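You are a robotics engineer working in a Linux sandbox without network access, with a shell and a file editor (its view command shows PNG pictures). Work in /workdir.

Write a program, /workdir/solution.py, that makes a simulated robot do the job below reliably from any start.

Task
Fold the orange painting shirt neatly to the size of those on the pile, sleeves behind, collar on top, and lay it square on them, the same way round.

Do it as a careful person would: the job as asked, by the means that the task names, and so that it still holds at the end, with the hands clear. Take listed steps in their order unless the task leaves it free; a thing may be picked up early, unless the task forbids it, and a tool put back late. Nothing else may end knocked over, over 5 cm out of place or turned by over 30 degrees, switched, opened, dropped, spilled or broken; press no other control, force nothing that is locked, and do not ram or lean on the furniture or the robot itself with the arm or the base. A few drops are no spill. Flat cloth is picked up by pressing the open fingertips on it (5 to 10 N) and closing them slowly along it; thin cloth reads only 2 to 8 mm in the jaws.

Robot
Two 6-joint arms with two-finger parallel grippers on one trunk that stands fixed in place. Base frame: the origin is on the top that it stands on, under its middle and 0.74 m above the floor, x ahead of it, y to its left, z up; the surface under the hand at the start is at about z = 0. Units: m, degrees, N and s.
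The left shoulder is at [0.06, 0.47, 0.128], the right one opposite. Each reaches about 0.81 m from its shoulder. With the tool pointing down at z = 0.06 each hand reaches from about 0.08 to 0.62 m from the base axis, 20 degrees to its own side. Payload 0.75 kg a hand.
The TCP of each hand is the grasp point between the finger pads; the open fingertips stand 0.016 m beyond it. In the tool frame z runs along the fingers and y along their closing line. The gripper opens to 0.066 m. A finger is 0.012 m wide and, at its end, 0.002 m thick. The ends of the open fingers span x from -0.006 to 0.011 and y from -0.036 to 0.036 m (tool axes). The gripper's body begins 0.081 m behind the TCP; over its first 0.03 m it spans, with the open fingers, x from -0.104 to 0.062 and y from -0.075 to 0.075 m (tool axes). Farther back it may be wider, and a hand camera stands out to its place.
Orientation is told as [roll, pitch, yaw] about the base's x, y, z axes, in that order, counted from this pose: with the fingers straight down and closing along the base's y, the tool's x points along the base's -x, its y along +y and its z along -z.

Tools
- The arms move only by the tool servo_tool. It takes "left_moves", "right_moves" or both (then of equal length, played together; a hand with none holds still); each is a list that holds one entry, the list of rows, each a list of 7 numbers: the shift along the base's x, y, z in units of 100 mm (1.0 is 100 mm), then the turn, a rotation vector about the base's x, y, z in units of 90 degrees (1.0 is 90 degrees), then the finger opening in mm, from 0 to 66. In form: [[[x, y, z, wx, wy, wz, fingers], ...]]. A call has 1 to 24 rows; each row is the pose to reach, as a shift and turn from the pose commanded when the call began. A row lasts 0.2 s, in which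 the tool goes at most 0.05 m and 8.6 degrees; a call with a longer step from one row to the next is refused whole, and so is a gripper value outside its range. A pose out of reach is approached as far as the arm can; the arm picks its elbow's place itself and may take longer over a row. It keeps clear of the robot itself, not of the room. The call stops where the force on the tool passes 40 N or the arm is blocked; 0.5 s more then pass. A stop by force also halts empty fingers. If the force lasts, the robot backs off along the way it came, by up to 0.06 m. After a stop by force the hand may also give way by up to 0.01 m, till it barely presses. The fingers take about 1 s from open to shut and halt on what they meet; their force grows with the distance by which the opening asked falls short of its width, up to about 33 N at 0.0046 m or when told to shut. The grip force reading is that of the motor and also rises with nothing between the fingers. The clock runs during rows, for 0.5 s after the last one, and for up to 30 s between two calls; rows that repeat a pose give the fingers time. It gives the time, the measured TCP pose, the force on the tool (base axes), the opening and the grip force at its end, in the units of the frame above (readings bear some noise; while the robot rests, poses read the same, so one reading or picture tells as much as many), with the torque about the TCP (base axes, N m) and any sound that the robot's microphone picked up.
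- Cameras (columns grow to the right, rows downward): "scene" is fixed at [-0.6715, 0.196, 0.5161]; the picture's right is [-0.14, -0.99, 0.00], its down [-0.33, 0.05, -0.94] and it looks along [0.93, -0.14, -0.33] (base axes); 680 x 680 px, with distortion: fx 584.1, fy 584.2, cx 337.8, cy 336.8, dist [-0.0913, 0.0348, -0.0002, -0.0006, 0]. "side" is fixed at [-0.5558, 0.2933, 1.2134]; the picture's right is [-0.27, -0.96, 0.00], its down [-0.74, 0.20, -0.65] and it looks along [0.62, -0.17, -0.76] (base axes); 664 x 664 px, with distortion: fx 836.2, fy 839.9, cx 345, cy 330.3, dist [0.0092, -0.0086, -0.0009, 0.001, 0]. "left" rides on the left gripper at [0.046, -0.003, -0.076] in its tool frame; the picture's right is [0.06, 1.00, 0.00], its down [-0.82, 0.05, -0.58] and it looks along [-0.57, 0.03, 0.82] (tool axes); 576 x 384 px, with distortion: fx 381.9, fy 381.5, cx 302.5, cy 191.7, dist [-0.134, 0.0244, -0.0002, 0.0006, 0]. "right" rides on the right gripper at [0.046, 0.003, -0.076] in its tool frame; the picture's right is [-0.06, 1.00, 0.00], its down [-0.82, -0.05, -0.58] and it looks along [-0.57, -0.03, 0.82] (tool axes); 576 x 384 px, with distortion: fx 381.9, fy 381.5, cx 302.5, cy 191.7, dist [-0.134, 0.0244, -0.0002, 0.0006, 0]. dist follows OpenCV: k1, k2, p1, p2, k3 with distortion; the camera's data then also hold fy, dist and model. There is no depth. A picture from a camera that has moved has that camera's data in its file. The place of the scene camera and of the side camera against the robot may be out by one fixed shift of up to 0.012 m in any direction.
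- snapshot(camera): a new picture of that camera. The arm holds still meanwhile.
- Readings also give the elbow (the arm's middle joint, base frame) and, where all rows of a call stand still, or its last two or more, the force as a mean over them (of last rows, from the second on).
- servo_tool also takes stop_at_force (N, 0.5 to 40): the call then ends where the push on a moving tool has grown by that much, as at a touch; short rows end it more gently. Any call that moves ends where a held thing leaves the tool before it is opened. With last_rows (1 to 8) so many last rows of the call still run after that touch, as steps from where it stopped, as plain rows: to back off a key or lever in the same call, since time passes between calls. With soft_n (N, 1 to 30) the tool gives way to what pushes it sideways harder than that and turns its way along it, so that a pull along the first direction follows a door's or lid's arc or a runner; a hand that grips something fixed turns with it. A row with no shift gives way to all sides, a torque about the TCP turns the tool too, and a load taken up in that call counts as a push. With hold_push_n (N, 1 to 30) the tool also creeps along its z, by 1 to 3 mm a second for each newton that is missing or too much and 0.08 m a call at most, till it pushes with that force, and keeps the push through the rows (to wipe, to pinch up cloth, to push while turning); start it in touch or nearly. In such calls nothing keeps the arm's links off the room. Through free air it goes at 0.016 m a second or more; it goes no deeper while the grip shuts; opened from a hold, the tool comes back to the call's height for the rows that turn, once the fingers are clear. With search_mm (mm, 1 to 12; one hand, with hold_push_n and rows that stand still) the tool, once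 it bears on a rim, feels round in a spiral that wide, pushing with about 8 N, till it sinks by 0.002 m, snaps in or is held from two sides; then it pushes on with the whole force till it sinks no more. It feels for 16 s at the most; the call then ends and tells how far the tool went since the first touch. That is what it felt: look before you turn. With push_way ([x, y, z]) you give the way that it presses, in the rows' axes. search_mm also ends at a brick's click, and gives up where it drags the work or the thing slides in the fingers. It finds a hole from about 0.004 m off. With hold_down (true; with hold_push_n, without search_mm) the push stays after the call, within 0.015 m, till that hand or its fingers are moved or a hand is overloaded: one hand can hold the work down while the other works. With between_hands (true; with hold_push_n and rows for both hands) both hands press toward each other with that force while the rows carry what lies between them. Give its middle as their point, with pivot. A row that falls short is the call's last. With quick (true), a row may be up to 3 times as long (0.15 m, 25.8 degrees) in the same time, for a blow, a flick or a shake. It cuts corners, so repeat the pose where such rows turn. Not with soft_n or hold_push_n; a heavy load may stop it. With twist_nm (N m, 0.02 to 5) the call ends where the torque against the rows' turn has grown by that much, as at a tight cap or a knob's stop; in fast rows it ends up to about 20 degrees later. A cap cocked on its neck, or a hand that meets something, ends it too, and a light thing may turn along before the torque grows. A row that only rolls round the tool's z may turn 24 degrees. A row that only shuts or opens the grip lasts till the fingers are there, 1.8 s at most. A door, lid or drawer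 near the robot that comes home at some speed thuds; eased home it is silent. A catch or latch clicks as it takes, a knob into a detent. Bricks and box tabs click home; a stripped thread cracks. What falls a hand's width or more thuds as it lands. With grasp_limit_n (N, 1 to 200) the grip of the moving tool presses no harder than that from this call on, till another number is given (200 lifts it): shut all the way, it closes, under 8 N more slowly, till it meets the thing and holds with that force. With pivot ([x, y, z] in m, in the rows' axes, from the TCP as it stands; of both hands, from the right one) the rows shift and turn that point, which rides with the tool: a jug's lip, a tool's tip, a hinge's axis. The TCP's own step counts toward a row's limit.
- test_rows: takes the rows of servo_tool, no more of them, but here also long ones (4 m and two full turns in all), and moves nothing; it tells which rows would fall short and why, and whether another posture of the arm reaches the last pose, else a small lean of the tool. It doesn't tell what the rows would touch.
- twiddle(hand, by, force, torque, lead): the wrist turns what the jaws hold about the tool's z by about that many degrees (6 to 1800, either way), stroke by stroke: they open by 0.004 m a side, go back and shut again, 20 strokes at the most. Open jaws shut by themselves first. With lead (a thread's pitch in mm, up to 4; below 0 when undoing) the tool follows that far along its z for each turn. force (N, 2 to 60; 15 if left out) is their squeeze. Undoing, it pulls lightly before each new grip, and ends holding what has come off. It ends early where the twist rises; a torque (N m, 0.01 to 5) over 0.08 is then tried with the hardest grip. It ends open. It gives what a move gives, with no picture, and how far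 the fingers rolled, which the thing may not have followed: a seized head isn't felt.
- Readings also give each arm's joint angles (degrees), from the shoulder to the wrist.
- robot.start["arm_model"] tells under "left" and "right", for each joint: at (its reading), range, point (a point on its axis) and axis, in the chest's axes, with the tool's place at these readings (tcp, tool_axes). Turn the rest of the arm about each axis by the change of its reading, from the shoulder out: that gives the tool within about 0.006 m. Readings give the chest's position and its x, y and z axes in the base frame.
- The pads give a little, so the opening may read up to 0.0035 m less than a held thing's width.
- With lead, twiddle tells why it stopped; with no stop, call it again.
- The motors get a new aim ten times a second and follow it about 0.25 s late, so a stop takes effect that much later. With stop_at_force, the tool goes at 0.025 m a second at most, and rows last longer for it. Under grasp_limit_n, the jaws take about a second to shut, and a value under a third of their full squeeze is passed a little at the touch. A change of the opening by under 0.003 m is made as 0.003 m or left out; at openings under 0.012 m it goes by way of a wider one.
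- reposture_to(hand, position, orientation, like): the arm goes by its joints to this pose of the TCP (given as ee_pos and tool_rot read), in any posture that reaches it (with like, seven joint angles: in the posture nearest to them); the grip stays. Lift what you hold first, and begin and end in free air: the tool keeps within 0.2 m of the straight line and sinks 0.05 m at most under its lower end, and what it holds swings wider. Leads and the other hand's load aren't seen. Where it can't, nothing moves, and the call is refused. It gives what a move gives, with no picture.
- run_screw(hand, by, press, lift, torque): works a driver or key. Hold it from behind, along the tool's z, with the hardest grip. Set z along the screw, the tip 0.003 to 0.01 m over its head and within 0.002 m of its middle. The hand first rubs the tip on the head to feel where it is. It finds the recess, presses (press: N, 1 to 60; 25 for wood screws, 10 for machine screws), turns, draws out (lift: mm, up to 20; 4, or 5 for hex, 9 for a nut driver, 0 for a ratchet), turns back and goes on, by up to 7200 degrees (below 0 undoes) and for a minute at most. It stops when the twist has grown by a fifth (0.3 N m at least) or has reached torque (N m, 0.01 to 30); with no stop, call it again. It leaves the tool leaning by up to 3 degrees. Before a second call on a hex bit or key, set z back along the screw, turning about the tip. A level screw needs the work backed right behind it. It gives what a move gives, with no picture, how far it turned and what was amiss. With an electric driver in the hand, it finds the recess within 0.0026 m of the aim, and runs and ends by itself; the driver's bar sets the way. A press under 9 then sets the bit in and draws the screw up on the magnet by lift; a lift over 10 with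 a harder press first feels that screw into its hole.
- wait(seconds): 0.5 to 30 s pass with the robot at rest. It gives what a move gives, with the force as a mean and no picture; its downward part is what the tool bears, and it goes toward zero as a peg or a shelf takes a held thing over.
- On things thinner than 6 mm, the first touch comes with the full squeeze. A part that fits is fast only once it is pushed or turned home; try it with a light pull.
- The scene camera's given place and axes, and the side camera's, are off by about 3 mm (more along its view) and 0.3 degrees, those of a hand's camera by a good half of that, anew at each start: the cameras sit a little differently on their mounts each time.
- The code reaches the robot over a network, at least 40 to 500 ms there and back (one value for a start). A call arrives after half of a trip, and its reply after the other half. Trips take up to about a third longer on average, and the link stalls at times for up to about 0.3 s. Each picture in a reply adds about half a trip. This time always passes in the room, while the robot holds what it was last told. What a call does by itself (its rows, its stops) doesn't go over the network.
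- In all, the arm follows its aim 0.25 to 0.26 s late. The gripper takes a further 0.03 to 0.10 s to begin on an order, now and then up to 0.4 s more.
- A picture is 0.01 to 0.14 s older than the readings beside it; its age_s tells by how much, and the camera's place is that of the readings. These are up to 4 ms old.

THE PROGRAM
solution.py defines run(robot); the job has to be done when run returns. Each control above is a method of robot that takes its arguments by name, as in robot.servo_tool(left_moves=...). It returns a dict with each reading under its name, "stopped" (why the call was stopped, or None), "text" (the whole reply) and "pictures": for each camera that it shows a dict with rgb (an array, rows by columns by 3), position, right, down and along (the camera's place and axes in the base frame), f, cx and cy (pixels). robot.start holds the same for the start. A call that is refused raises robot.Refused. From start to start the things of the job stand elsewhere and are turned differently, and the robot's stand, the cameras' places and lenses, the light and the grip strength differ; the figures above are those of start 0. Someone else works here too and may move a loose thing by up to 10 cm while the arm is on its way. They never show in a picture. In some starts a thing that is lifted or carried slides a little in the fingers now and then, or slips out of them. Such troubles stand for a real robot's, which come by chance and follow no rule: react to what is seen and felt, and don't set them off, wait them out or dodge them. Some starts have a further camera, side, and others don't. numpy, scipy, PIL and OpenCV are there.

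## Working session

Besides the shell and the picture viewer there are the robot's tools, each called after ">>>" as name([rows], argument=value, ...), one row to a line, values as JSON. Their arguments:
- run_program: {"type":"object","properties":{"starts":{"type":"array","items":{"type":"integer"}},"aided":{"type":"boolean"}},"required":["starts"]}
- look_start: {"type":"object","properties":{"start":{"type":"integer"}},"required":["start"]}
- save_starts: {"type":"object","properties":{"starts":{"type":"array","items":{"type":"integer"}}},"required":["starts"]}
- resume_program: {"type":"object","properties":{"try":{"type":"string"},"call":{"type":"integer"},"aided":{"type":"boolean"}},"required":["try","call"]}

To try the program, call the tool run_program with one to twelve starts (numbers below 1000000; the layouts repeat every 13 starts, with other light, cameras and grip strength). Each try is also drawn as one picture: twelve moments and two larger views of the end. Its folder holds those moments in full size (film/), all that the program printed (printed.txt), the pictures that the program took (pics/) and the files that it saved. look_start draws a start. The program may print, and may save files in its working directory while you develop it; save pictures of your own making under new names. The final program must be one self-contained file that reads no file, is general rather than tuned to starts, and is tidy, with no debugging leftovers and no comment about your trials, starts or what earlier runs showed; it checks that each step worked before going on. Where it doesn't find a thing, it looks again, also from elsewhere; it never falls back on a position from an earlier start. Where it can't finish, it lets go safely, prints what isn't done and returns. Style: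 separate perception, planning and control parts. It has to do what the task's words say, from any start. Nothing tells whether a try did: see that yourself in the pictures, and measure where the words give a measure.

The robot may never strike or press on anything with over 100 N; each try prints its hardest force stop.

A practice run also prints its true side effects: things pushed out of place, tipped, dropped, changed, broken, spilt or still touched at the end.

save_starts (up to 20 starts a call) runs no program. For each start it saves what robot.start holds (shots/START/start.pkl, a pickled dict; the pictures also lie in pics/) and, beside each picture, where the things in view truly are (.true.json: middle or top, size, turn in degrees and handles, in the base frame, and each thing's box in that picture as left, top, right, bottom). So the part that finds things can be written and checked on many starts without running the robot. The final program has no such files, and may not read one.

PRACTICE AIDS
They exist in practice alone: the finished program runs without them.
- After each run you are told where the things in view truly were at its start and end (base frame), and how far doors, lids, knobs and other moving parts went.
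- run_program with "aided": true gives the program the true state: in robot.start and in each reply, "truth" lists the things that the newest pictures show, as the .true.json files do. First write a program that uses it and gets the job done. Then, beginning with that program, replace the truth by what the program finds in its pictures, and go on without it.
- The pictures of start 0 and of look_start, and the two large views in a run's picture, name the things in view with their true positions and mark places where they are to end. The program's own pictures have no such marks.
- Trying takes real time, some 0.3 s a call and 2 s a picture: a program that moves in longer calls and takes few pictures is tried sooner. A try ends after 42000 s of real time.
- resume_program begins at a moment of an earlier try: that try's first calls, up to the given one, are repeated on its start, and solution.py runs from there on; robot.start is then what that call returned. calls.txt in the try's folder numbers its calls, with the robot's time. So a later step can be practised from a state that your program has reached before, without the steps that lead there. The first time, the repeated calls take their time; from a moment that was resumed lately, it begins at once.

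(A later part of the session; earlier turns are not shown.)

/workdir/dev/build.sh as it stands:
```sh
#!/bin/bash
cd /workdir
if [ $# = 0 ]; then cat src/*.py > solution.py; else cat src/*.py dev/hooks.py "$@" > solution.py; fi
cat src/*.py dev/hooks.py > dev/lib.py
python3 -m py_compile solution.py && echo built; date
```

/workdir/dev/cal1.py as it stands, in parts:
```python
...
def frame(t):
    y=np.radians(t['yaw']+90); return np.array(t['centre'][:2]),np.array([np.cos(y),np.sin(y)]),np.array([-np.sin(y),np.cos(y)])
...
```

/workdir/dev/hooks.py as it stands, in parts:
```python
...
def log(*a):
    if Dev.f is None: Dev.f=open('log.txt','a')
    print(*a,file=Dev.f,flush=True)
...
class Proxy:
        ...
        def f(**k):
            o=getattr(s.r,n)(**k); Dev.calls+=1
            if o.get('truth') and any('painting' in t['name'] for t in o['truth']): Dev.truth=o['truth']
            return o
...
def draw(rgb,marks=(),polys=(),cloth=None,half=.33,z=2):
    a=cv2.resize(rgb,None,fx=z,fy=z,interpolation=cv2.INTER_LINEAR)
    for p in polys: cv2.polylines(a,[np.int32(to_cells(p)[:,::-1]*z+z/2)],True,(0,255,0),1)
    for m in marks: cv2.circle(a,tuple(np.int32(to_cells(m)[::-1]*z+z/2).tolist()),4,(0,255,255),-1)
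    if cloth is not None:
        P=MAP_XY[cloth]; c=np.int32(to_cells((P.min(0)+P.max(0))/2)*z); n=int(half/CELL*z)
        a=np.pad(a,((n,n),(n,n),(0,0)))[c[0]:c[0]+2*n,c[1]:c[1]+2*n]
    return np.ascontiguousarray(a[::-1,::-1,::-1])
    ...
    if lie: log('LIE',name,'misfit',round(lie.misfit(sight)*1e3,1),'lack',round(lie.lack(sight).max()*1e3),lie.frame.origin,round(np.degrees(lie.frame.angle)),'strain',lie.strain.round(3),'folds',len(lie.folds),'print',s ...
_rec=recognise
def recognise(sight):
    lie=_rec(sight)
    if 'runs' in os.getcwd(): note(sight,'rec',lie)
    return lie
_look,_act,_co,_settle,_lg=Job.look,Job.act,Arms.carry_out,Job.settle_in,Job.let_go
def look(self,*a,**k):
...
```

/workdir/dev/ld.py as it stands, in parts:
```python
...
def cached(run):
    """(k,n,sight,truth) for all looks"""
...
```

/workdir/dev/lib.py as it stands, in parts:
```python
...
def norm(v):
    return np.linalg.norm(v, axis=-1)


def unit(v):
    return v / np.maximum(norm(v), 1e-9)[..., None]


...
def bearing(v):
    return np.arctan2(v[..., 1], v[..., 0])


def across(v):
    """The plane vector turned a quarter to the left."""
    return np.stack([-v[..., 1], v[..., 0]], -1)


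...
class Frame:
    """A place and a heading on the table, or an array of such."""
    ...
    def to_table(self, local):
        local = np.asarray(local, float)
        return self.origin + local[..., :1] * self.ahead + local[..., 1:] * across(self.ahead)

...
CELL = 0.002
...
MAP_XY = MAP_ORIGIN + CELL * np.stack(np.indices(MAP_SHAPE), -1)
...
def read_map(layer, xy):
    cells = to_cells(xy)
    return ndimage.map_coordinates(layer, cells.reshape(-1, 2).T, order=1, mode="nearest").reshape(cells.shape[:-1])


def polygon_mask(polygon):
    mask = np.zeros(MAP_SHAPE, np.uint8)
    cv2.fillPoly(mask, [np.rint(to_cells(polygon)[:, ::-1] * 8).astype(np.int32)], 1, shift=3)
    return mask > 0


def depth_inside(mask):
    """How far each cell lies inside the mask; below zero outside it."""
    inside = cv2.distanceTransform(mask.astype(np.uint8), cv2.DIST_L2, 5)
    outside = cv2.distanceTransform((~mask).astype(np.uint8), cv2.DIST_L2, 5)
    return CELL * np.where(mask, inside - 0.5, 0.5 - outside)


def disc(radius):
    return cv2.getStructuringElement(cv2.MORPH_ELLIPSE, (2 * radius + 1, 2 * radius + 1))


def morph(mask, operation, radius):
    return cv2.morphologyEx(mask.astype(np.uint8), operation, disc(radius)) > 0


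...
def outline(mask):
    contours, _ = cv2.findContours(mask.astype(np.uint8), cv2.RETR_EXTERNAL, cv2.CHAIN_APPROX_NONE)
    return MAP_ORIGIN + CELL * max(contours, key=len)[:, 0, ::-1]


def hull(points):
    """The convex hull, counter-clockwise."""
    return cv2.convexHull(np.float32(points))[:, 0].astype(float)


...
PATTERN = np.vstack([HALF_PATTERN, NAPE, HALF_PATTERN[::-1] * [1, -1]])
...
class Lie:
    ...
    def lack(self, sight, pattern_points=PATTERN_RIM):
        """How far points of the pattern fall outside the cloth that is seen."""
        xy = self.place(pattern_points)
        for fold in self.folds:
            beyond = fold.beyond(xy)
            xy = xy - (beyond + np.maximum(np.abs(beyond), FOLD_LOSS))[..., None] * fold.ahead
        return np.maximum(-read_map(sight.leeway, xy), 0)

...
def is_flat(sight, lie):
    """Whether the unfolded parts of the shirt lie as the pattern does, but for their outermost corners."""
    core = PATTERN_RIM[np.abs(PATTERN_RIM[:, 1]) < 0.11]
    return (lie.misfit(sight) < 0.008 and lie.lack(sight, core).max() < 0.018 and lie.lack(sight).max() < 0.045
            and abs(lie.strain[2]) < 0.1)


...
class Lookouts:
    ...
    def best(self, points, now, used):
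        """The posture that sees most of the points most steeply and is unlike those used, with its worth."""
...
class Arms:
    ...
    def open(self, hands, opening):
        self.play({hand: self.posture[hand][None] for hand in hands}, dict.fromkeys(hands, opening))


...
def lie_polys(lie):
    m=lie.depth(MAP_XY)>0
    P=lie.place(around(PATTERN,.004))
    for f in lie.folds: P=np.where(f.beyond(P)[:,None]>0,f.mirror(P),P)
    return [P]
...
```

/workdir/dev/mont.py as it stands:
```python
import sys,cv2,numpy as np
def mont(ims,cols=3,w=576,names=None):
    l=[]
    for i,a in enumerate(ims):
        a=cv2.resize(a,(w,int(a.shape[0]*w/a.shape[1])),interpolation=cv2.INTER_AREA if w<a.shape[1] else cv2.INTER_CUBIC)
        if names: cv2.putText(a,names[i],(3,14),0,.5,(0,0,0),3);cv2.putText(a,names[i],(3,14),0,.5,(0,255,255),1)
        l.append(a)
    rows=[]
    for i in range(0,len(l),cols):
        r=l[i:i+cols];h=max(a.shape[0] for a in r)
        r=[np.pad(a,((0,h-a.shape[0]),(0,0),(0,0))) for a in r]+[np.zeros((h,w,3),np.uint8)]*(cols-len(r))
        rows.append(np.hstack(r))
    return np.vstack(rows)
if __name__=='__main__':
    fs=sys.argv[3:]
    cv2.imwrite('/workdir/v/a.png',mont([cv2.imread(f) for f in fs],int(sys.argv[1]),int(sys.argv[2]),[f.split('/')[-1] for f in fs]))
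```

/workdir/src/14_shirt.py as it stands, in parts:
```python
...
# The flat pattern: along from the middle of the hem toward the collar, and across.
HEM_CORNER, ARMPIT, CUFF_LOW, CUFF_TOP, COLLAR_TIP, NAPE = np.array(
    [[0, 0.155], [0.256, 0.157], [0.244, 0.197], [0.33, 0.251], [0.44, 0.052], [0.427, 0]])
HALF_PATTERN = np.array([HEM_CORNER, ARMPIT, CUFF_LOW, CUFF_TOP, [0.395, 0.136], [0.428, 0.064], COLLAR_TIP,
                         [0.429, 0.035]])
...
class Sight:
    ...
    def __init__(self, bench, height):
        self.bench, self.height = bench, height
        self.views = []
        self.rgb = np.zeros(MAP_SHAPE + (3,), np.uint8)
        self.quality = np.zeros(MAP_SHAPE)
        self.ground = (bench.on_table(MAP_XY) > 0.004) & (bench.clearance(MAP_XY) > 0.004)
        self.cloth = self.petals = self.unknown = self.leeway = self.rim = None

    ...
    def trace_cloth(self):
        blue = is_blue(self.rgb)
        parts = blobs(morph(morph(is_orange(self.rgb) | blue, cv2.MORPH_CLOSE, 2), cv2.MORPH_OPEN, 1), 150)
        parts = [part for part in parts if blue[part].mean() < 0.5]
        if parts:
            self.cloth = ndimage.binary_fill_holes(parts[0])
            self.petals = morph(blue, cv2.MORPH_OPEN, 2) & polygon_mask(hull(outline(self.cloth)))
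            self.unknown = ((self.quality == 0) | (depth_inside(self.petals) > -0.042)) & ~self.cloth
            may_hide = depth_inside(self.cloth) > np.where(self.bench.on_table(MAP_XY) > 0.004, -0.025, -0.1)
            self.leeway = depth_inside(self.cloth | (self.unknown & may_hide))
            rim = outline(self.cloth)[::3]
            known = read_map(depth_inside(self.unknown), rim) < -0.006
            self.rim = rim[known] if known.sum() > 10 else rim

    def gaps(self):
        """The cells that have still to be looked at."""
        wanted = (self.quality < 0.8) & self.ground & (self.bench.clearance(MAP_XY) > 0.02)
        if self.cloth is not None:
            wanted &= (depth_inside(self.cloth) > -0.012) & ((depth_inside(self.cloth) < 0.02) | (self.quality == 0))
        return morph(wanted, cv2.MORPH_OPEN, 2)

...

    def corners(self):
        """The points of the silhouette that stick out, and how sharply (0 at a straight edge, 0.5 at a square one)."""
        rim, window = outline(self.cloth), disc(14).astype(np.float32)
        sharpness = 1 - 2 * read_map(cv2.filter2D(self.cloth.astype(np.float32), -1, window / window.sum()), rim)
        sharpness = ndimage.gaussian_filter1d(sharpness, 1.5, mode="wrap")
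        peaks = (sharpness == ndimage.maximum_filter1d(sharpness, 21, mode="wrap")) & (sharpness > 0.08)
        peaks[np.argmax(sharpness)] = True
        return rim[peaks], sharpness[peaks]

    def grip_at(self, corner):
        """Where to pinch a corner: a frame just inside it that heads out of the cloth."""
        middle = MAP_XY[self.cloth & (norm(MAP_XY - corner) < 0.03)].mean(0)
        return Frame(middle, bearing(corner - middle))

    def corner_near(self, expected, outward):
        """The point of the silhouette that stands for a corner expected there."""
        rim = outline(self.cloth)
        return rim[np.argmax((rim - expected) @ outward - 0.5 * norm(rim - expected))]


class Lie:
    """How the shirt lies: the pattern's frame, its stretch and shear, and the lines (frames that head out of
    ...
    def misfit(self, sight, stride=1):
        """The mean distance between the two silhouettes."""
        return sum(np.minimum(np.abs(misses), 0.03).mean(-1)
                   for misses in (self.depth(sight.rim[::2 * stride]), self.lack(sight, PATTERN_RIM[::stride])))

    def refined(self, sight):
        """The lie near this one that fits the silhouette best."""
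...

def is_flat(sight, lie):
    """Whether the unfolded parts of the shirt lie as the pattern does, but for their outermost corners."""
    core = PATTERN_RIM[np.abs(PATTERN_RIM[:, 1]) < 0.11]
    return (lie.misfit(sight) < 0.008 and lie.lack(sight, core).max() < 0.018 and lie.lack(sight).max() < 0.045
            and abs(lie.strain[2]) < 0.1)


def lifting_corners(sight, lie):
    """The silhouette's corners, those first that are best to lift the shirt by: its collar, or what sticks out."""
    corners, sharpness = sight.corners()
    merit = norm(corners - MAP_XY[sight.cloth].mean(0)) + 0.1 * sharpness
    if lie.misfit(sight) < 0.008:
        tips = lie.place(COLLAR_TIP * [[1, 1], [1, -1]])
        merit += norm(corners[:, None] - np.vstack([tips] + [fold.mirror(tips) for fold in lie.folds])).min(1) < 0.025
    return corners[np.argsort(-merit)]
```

```bash
cd /workdir && cp -r src /tmp/src_v2 && python3 - <<'E'
import re
p='src/14_shirt.py'; s=open(p).read()
a=s.index('    def corners(self):'); b=s.index('    def grip_at')
s=s[:a]+'''    def corners(self):
        """The points of the outline that stick out: their indices, and how sharp they are (0.5 if square)."""
        window = disc(14).astype(np.float32)
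        filled = cv2.filter2D(self.cloth.astype(np.float32), -1, window / window.sum())
        sharpness = ndimage.gaussian_filter1d(1 - 2 * read_map(filled, self.outline), 1.5, mode="wrap")
        peaks = (sharpness == ndimage.maximum_filter1d(sharpness, 21, mode="wrap")) & (sharpness > 0.08)
        peaks[np.argmax(sharpness)] = True
        return np.nonzero(peaks)[0], sharpness[peaks]

    def stitches(self):
        """For each point of the outline, how clearly (0 to 1) the dark line of a hem runs along it."""
        rim = ndimage.gaussian_filter1d(self.outline, 2, axis=0, mode="wrap")
        inward = across(unit(ndimage.gaussian_filter1d(self.outline, 3, axis=0, order=1, mode="wrap")))
        points = rim[:, None] + np.linspace(0.006, 0.022, 17)[:, None] * inward[:, None]
        shade = ndimage.gaussian_filter1d(read_map(np.log(self.rgb[..., 0] + 5.0), points), 3, axis=0, mode="wrap")
        groove = np.minimum(shade[:, :-8], shade[:, 8:]) - shade[:, 4:-4]
        return np.clip((groove.max(1) - 0.02) / 0.05, 0, 1)

'''+s[b:]
s=s.replace('''        self.cloth = self.petals = self.unknown = self.leeway = self.rim = None''','''        self.cloth = self.depth = self.outline = self.petals = self.unknown = self.leeway = self.rim = None''')
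s=s.replace('''            self.petals = morph(blue, cv2.MORPH_OPEN, 2) & polygon_mask(hull(outline(self.cloth)))''','''            self.depth, self.outline = depth_inside(self.cloth), outline(self.cloth)
            self.petals = morph(blue, cv2.MORPH_OPEN, 2) & polygon_mask(hull(self.outline))''')
s=s.replace('may_hide = depth_inside(self.cloth) >','may_hide = self.depth >').replace('rim = outline(self.cloth)[::3]','rim = self.outline[::3]')
s=s.replace('wanted &= (depth_inside(self.cloth) > -0.012) & ((depth_inside(self.cloth) < 0.02) | (self.quality == 0))','wanted &= (self.depth > -0.012) & ((self.depth < 0.02) | (self.quality == 0))')
s=s.replace('''        rim = outline(self.cloth)
        return rim[np.argmax((rim - expected) @ outward - 0.5 * norm(rim - expected))]''','''        return self.outline[np.argmax((self.outline - expected) @ outward - 0.5 * norm(self.outline - expected))]''')
a=s.index('def recognise'); b=s.index('def is_flat')
s=s[:a]+'''class Flank:
    """A guess at one side of the shirt: two corners of the outline as its hem corner and the top of its cuff.

    sign tells on which side of the pattern it lies; the doubt is small if the cloth between and beside the corners
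    is shaped and stitched as a side seam and a sleeve are.
    """

    def __init__(self, sight, stitches, hem, cuff, sign, hem_sharpness):
        def stray(anchor, pattern_anchor, *stations):
            line = np.concatenate([np.linspace(a, b, 8) for a, b in zip(stations, stations[1:])])
            points = Frame(anchor, angle + swings[:, None]).to_table((line - pattern_anchor) * [1, sign])
            return np.minimum(np.abs(read_map(sight.depth, points)), 0.03).mean(1)

        def stitched(index, first, last):
            return stitches.take(index + sign * np.arange(first, last), mode="wrap").mean()

        self.hem, self.cuff, self.sign = sight.outline[hem], sight.outline[cuff], sign
        chord, swings = (CUFF_TOP - HEM_CORNER) * [1, sign], np.radians(np.arange(-30, 31, 3))
        angle = bearing(self.cuff - self.hem) - bearing(chord)
        seam = stray(self.hem, HEM_CORNER, HEM_CORNER, ARMPIT - [0.04, 0]) + 0.01 * np.abs(swings)
        sleeve = (stray(self.cuff, CUFF_TOP, CUFF_TOP, CUFF_LOW, ARMPIT, ARMPIT - [0.04, 0])
                  + stray(self.cuff, CUFF_TOP, CUFF_TOP, SHOULDER_SEAM) + 0.02 * np.abs(swings))
        self.body = Frame(self.hem, angle + swings[np.argmin(seam)])
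        self.sleeve = Frame(self.cuff, angle + swings[np.argmin(sleeve)])
        self.doubt = (seam.min() + sleeve.min() + 0.15 * abs(norm(self.cuff - self.hem) - 0.335)
                      + 0.01 * (1 - stitched(cuff, 3, 33)) + 0.006 * stitched(cuff, -50, -5)
                      + 0.009 * stitched(hem, -90, -5) + 0.02 * max(0.4 - hem_sharpness, 0))


def find_flanks(sight):
    """All guesses at a side of the shirt, the likeliest first."""
    stitches, corners = sight.stitches(), list(zip(*sight.corners()))
    return sorted((Flank(sight, stitches, hem, cuff, sign, sharpness)
                   for (hem, sharpness), (cuff, _), sign in itertools.product(corners, corners, (1, -1))
                   if 0.24 < norm(sight.outline[hem] - sight.outline[cuff]) < 0.39), key=lambda flank: flank.doubt)


def fit_flat(sight):
    """The flat lie that explains the silhouette best."""
    angles = np.radians(np.arange(0, 360, 5))
    origins = Frame(MAP_XY[sight.cloth].mean(0), angles).to_table([-0.22, 0])
    misfits = Lie(Frame(origins[:, None], angles[:, None])).misfit(sight)
    return min((Lie(Frame(origins[i], angles[i])).refined(sight) for i in np.argsort(misfits)[:4]),
               key=lambda lie: lie.misfit(sight))


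'''+s[b:]
s=s.replace('''HEM_CORNER, ARMPIT, CUFF_LOW, CUFF_TOP, COLLAR_TIP, NAPE = np.array(
    [[0, 0.155], [0.256, 0.157], [0.244, 0.197], [0.33, 0.251], [0.44, 0.052], [0.427, 0]])
HALF_PATTERN = np.array([HEM_CORNER, ARMPIT, CUFF_LOW, CUFF_TOP, [0.395, 0.136], [0.428, 0.064], COLLAR_TIP,''','''HEM_CORNER, ARMPIT, CUFF_LOW, CUFF_TOP, SHOULDER_SEAM, COLLAR_TIP, NAPE = np.array(
    [[0, 0.155], [0.256, 0.157], [0.244, 0.197], [0.33, 0.251], [0.395, 0.136], [0.44, 0.052], [0.427, 0]])
HALF_PATTERN = np.array([HEM_CORNER, ARMPIT, CUFF_LOW, CUFF_TOP, SHOULDER_SEAM, [0.428, 0.064], COLLAR_TIP,''')
s=s[:s.index('def lifting_corners')]
open(p,'w').write(s)
p='dev/hooks.py'; s=open(p).read()
a=s.index('_rec=recognise'); b=s.index('_look,_act')
s=s[:a]+s[b:]
open(p,'w').write(s)
E
dev/build.sh dev/x2.py
cat > /tmp/e.py <<'E'
from ld import *
ims=[];names=[]
for run in map(int,sys.argv[1:]):
  for k,n,s,t in cached(run):
    F=find_flanks(s)
    if not F or not t: continue
    C=np.array(t['own_corners'])[:,:2]
    err=lambda f:min(max(norm(f.hem-C[i]),norm(f.cuff-C[j])) for i,j in((0,3),(1,2)))
    g=next((f for f in F if err(f)<.05),None); f=F[0]
    if f.doubt<.05 or g and g.doubt<.06:
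        lie=fit_flat(s)
        print(k,n,'OK ' if err(f)<.05 else 'BAD',round(f.doubt*1e3),round(err(f)*1e3),'' if g in(None,f) else round(g.doubt*1e3),'flat',round(lie.misfit(s)*1e3),end=' | ')
        ims.append(draw(s.rgb,[f.hem],[f.sleeve.to_table((HALF_PATTERN[1:5]-CUFF_TOP)*[1,f.sign]),f.body.to_table([[0,0],[.22,0]])],s.cloth,.29)); names.append(f'{k}:{n} {f.doubt*1e3:.0f} '+('ok' if err(f)<.05 else 'BAD'))
cv2.imwrite('/workdir/v/a.png',mont(ims,9,210,names))
E
dev/py /tmp/e.py 7
```

```text
built
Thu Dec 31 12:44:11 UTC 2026
0 51 BAD 48 335  flat 39 | 0 64 BAD 42 136 64 flat 39 | 0 80 BAD 51 335 57 flat 39 | 0 97 BAD 48 251 52 flat 40 | 0 106 BAD 48 247 53 flat 29 | 0 118 BAD 47 249 52 flat 29 | 0 126 OK  16 10  flat 38 | 0 137 OK  14 11  flat 7 | 0 148 OK  16 10  flat 7 | 1 52 BAD 50 351 74 flat 43 | 1 62 BAD 46 138 59 flat 33 | 1 71 BAD 50 320  flat 46 | 1 79 OK  44 16  flat 38 | 1 88 BAD 41 82 61 flat 43 | 1 96 OK  41 15  flat 38 | 1 105 BAD 47 92 66 flat 46 | 1 115 OK  33 17  flat 34 | 1 123 BAD 48 108  flat 45 | 1 135 OK  27 17  flat 34 | 1 143 BAD 41 140 66 flat 37 | 2 59 OK  47 13  flat 32 | 2 67 BAD 48 157  flat 44 | 2 77 OK  50 43  flat 35 | 2 97 OK  40 29  flat 32 | 2 106 OK  26 9  flat 17 | 2 116 BAD 51 365 55 flat 44 | 2 126 OK  30 12  flat 43 | 3 60 BAD 43 274 74 flat 37 | 3 99 BAD 40 342 69 flat 48 | 3 107 OK  48 14  flat 45 | 3 125 OK  17 12  flat 32 | 4 79 BAD 44 150 65 flat 40 | 4 90 BAD 43 152 65 flat 33 | 4 100 BAD 44 157 61 flat 39 | 4 109 BAD 44 158 61 flat 40 | 4 119 BAD 44 156 62 flat 41 | 4 128 BAD 42 158 60 flat 41 | 4 138 BAD 44 159 61 flat 40 | 4 147 BAD 44 320  flat 43 | 5 69 OK  29 36  flat 35 | 5 87 OK  36 11  flat 35 | 5 96 OK  38 11  flat 35 | 5 104 OK  30 19  flat 31 | 5 120 BAD 46 214 67 flat 38 | 5 129 BAD 32 90 54 flat 39 |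 5 142 BAD 30 91 52 flat 38 | 6 59 BAD 43 247 62 flat 36 | 6 68 BAD 48 97 63 flat 43 | 6 78 OK  37 22  flat 37 | 6 96 OK  43 34  flat 42 | 6 105 BAD 53 80 55 flat 42 | 6 114 OK  33 10  flat 40 | 6 124 OK  28 17  flat 38 | 7 50 BAD 47 303  flat 43 | 7 63 BAD 42 181  flat 36 | 7 82 OK  37 16  flat 32 | 7 93 OK  14 14  flat 3 | 7 101 BAD 40 100 41 flat 42 | 7 111 OK  23 7  flat 34 | 7 124 OK  30 8  flat 8 | 9 85 OK  43 16  flat 41 | 9 94 BAD 52 308 56 flat 45 | 9 106 OK  34 44  flat 36 | 9 117 OK  30 35  flat 13 | 9 130 OK  21 11  flat 4 | 9 143 OK  24 24  flat 14 | 10 137 OK  52 14  flat 39 | 10 163 OK  45 28  flat 29 | 10 172 OK  46 28  flat 37 | 10 180 BAD 49 351 70 flat 29 | 11 69 BAD 41 188  flat 28 | 11 96 BAD 48 288  flat 41 | 11 106 OK  28 30  flat 38 | 12 49 BAD 49 99  flat 41 | 12 67 BAD 45 237  flat 32 | 12 103 OK  22 14  flat 36 | 12 121 BAD 38 201 58 flat 37 | 12 131 BAD 39 75 48 flat 42 | 12 141 OK  35 20  flat 31 | 
```

View /workdir/v/a.png

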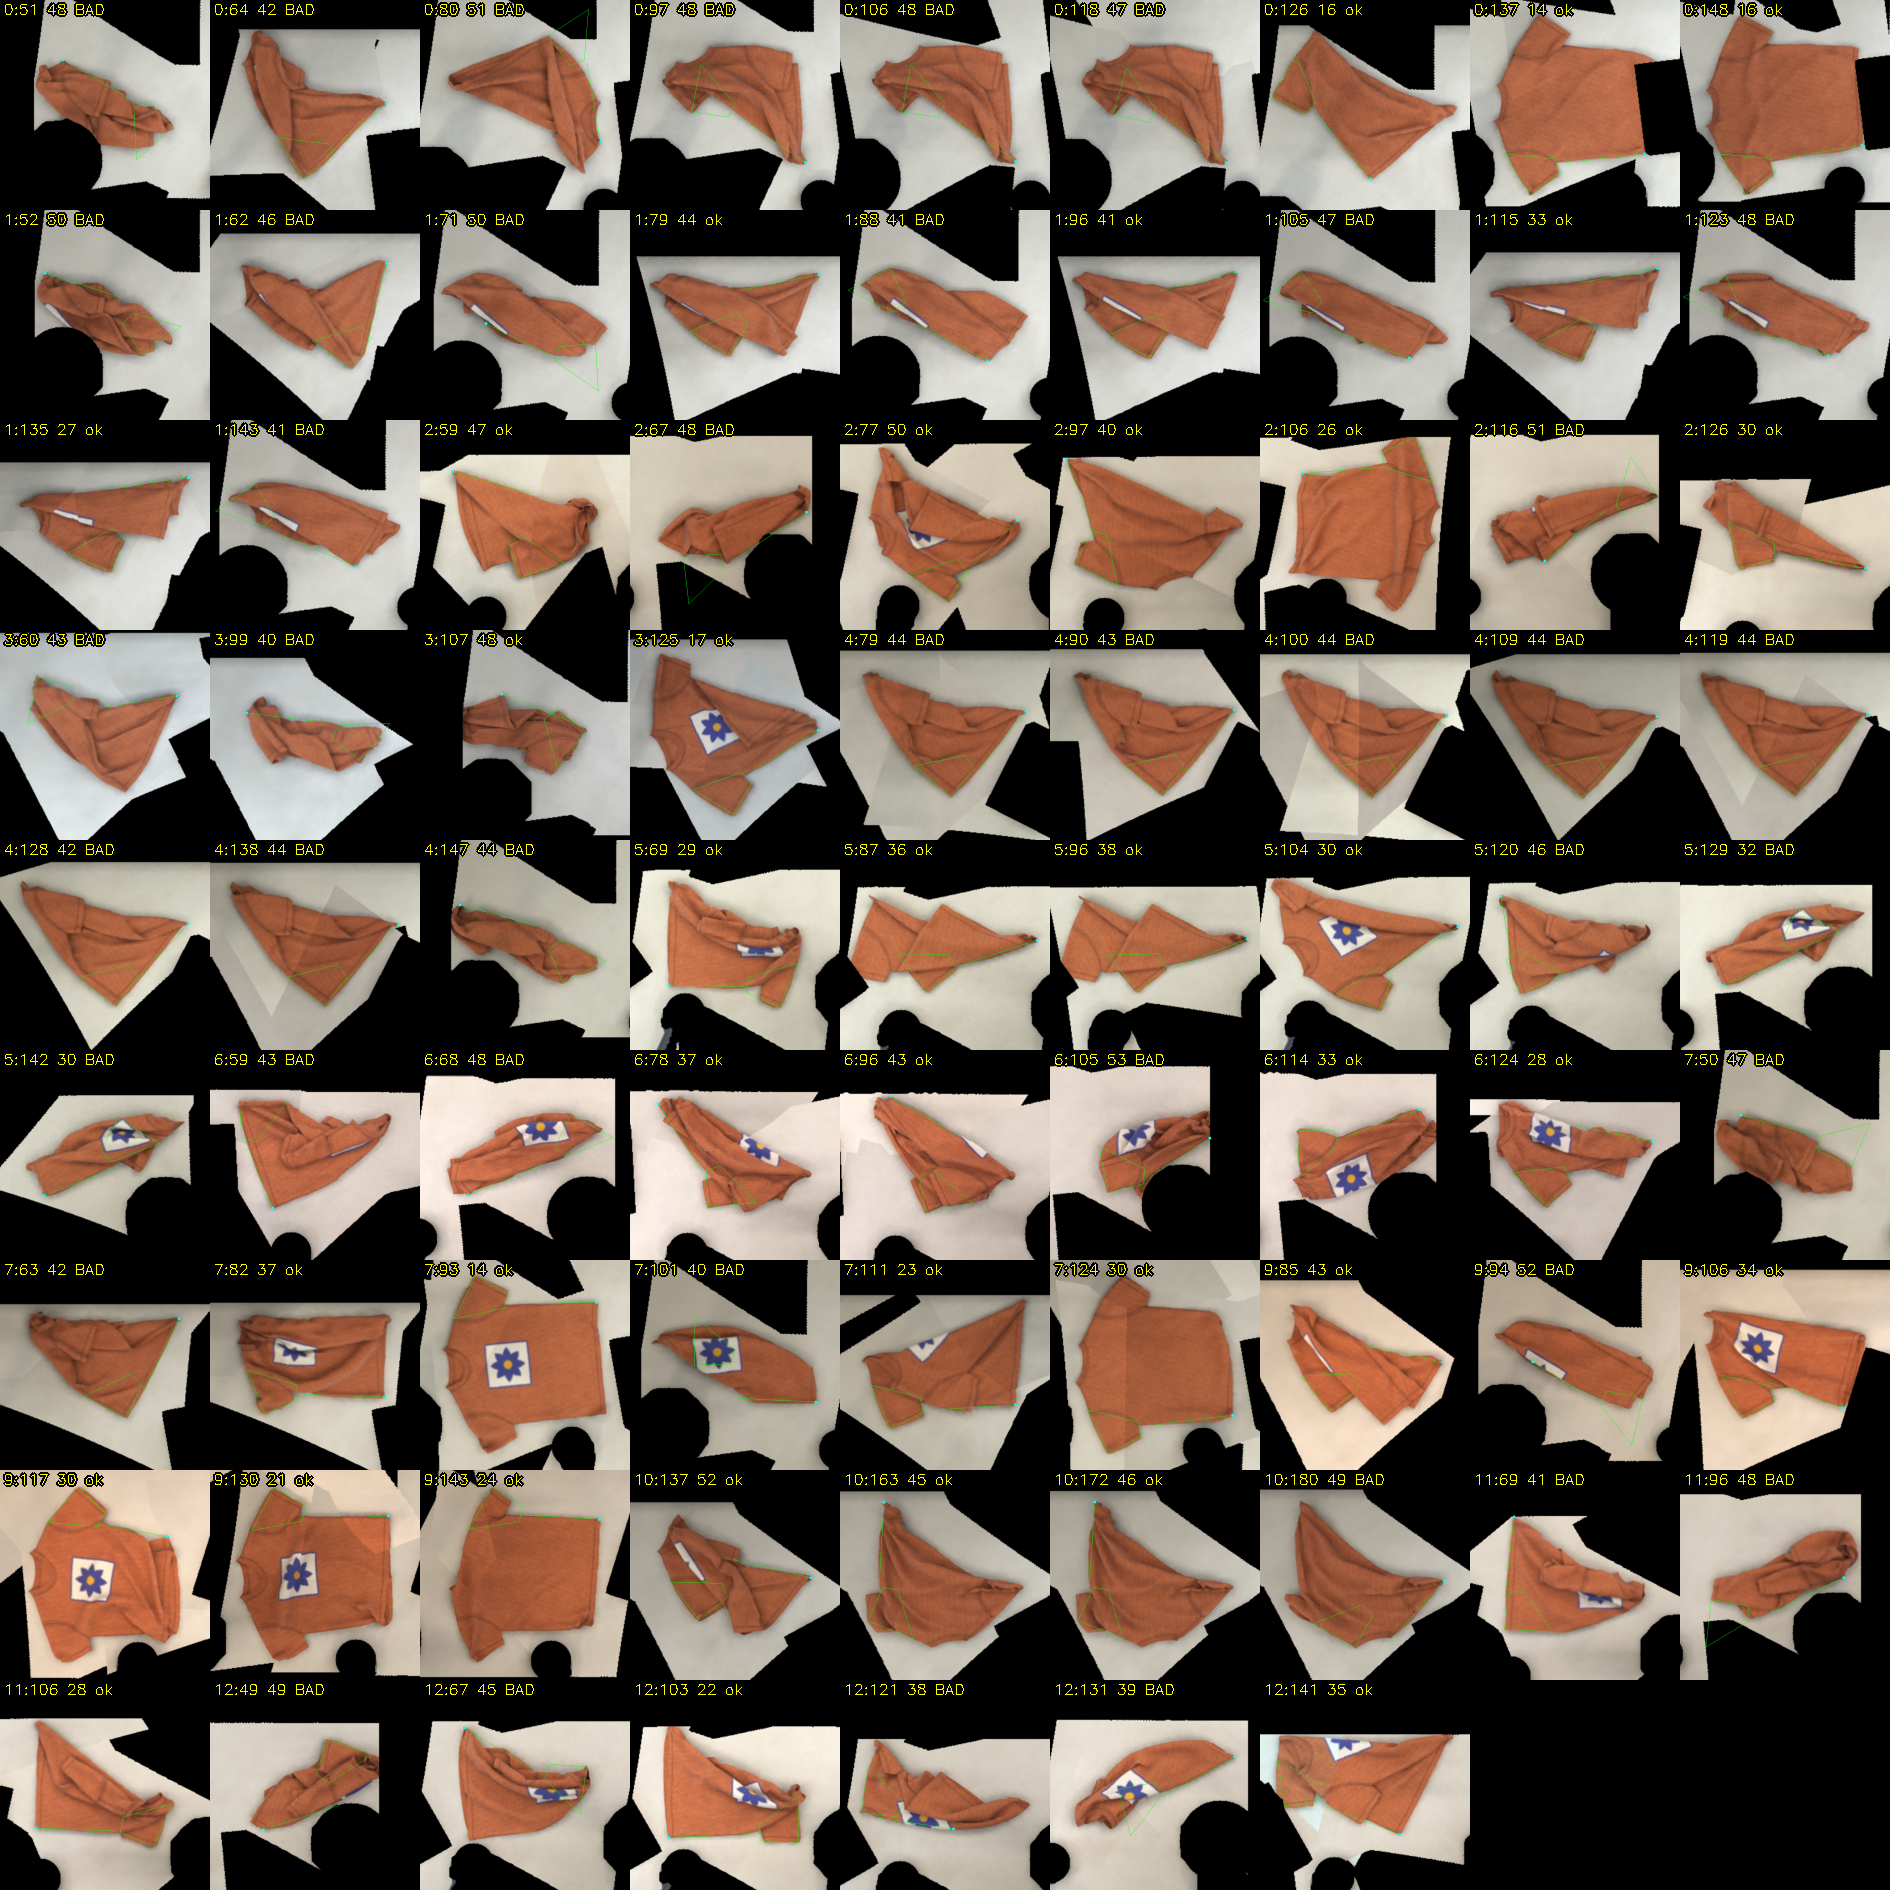

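```bash
cd /workdir && cat > /tmp/f.py <<'E'
from ld import *
ims=[];names=[]
for k,n,s,t in cached(7):
    if (k,n) in [(0,137),(0,148),(2,106),(7,93),(7,124),(9,117),(9,130),(9,143)]:
        t0=time.time(); lie=fit_flat(s); l2=lie.refined(s)
        print(k,n,round(time.time()-t0,2),[(round(l.misfit(s)*1e3,1),round(l.lack(s).max()*1e3),l.strain.round(3),round(np.degrees(l.frame.angle),1)) for l in (lie,l2)],is_flat(s,lie),t['lies_open'],round(s.cloth.sum()*CELL**2/cv2.contourArea(np.float32(PATTERN)),2))
        ims.append(draw(s.rgb,np.array(t['own_corners']),lie_polys(l2),s.cloth,.29)); names.append(f'{k}:{n}')
cv2.imwrite('/workdir/v/a.png',mont(ims,4,400,names))
E
dev/py /tmp/f.py | sed 's/np.float64//g'
```

```text
0 137 0.11 [(np.float32(7.3), 25, array([-0.015, -0.006,  0.041]), (89.0)), (np.float32(7.3), 24, array([-0.015, -0.005,  0.038]), (88.8))] False 0.92 0.91
0 148 0.11 [(np.float32(6.8), 24, array([-0.018, -0.009,  0.044]), (94.6)), (np.float32(6.8), 24, array([-0.018, -0.009,  0.044]), (94.6))] True 0.93 0.95
2 106 0.13 [(np.float32(16.6), 34, array([-0.053, -0.018,  0.006]), (266.5)), (np.float32(17.1), 36, array([-0.051, -0.017, -0.004]), (266.0))] False 0.81 0.85
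7 93 0.08 [(np.float32(2.9), 9, array([-0.01 ,  0.01 , -0.018]), (93.5)), (np.float32(2.9), 9, array([-0.01 ,  0.01 , -0.018]), (93.5))] True 0.98 1.01
7 124 0.09 [(np.float32(7.8), 49, array([-0.014,  0.004,  0.036]), (88.7)), (np.float32(7.8), 49, array([-0.014,  0.004,  0.035]), (88.7))] False 0.94 0.97
9 117 0.09 [(np.float32(12.8), 48, array([-0.029, -0.011, -0.054]), (80.8)), (np.float32(12.8), 48, array([-0.029, -0.011, -0.054]), (80.8))] False 0.87 0.91
9 130 0.09 [(np.float32(4.1), 12, array([-0.03 , -0.008,  0.009]), (93.0)), (np.float32(4.1), 12, array([-0.029, -0.009,  0.008]), (93.0))] True 0.92 0.96
9 143 0.13 [(np.float32(14.3), 50, array([-0.028, -0.004,  0.05 ]), (89.3)), (np.float32(14.4), 50, array([-0.027, -0.003,  0.049]), (89.3))] False 0.87 0.9
```

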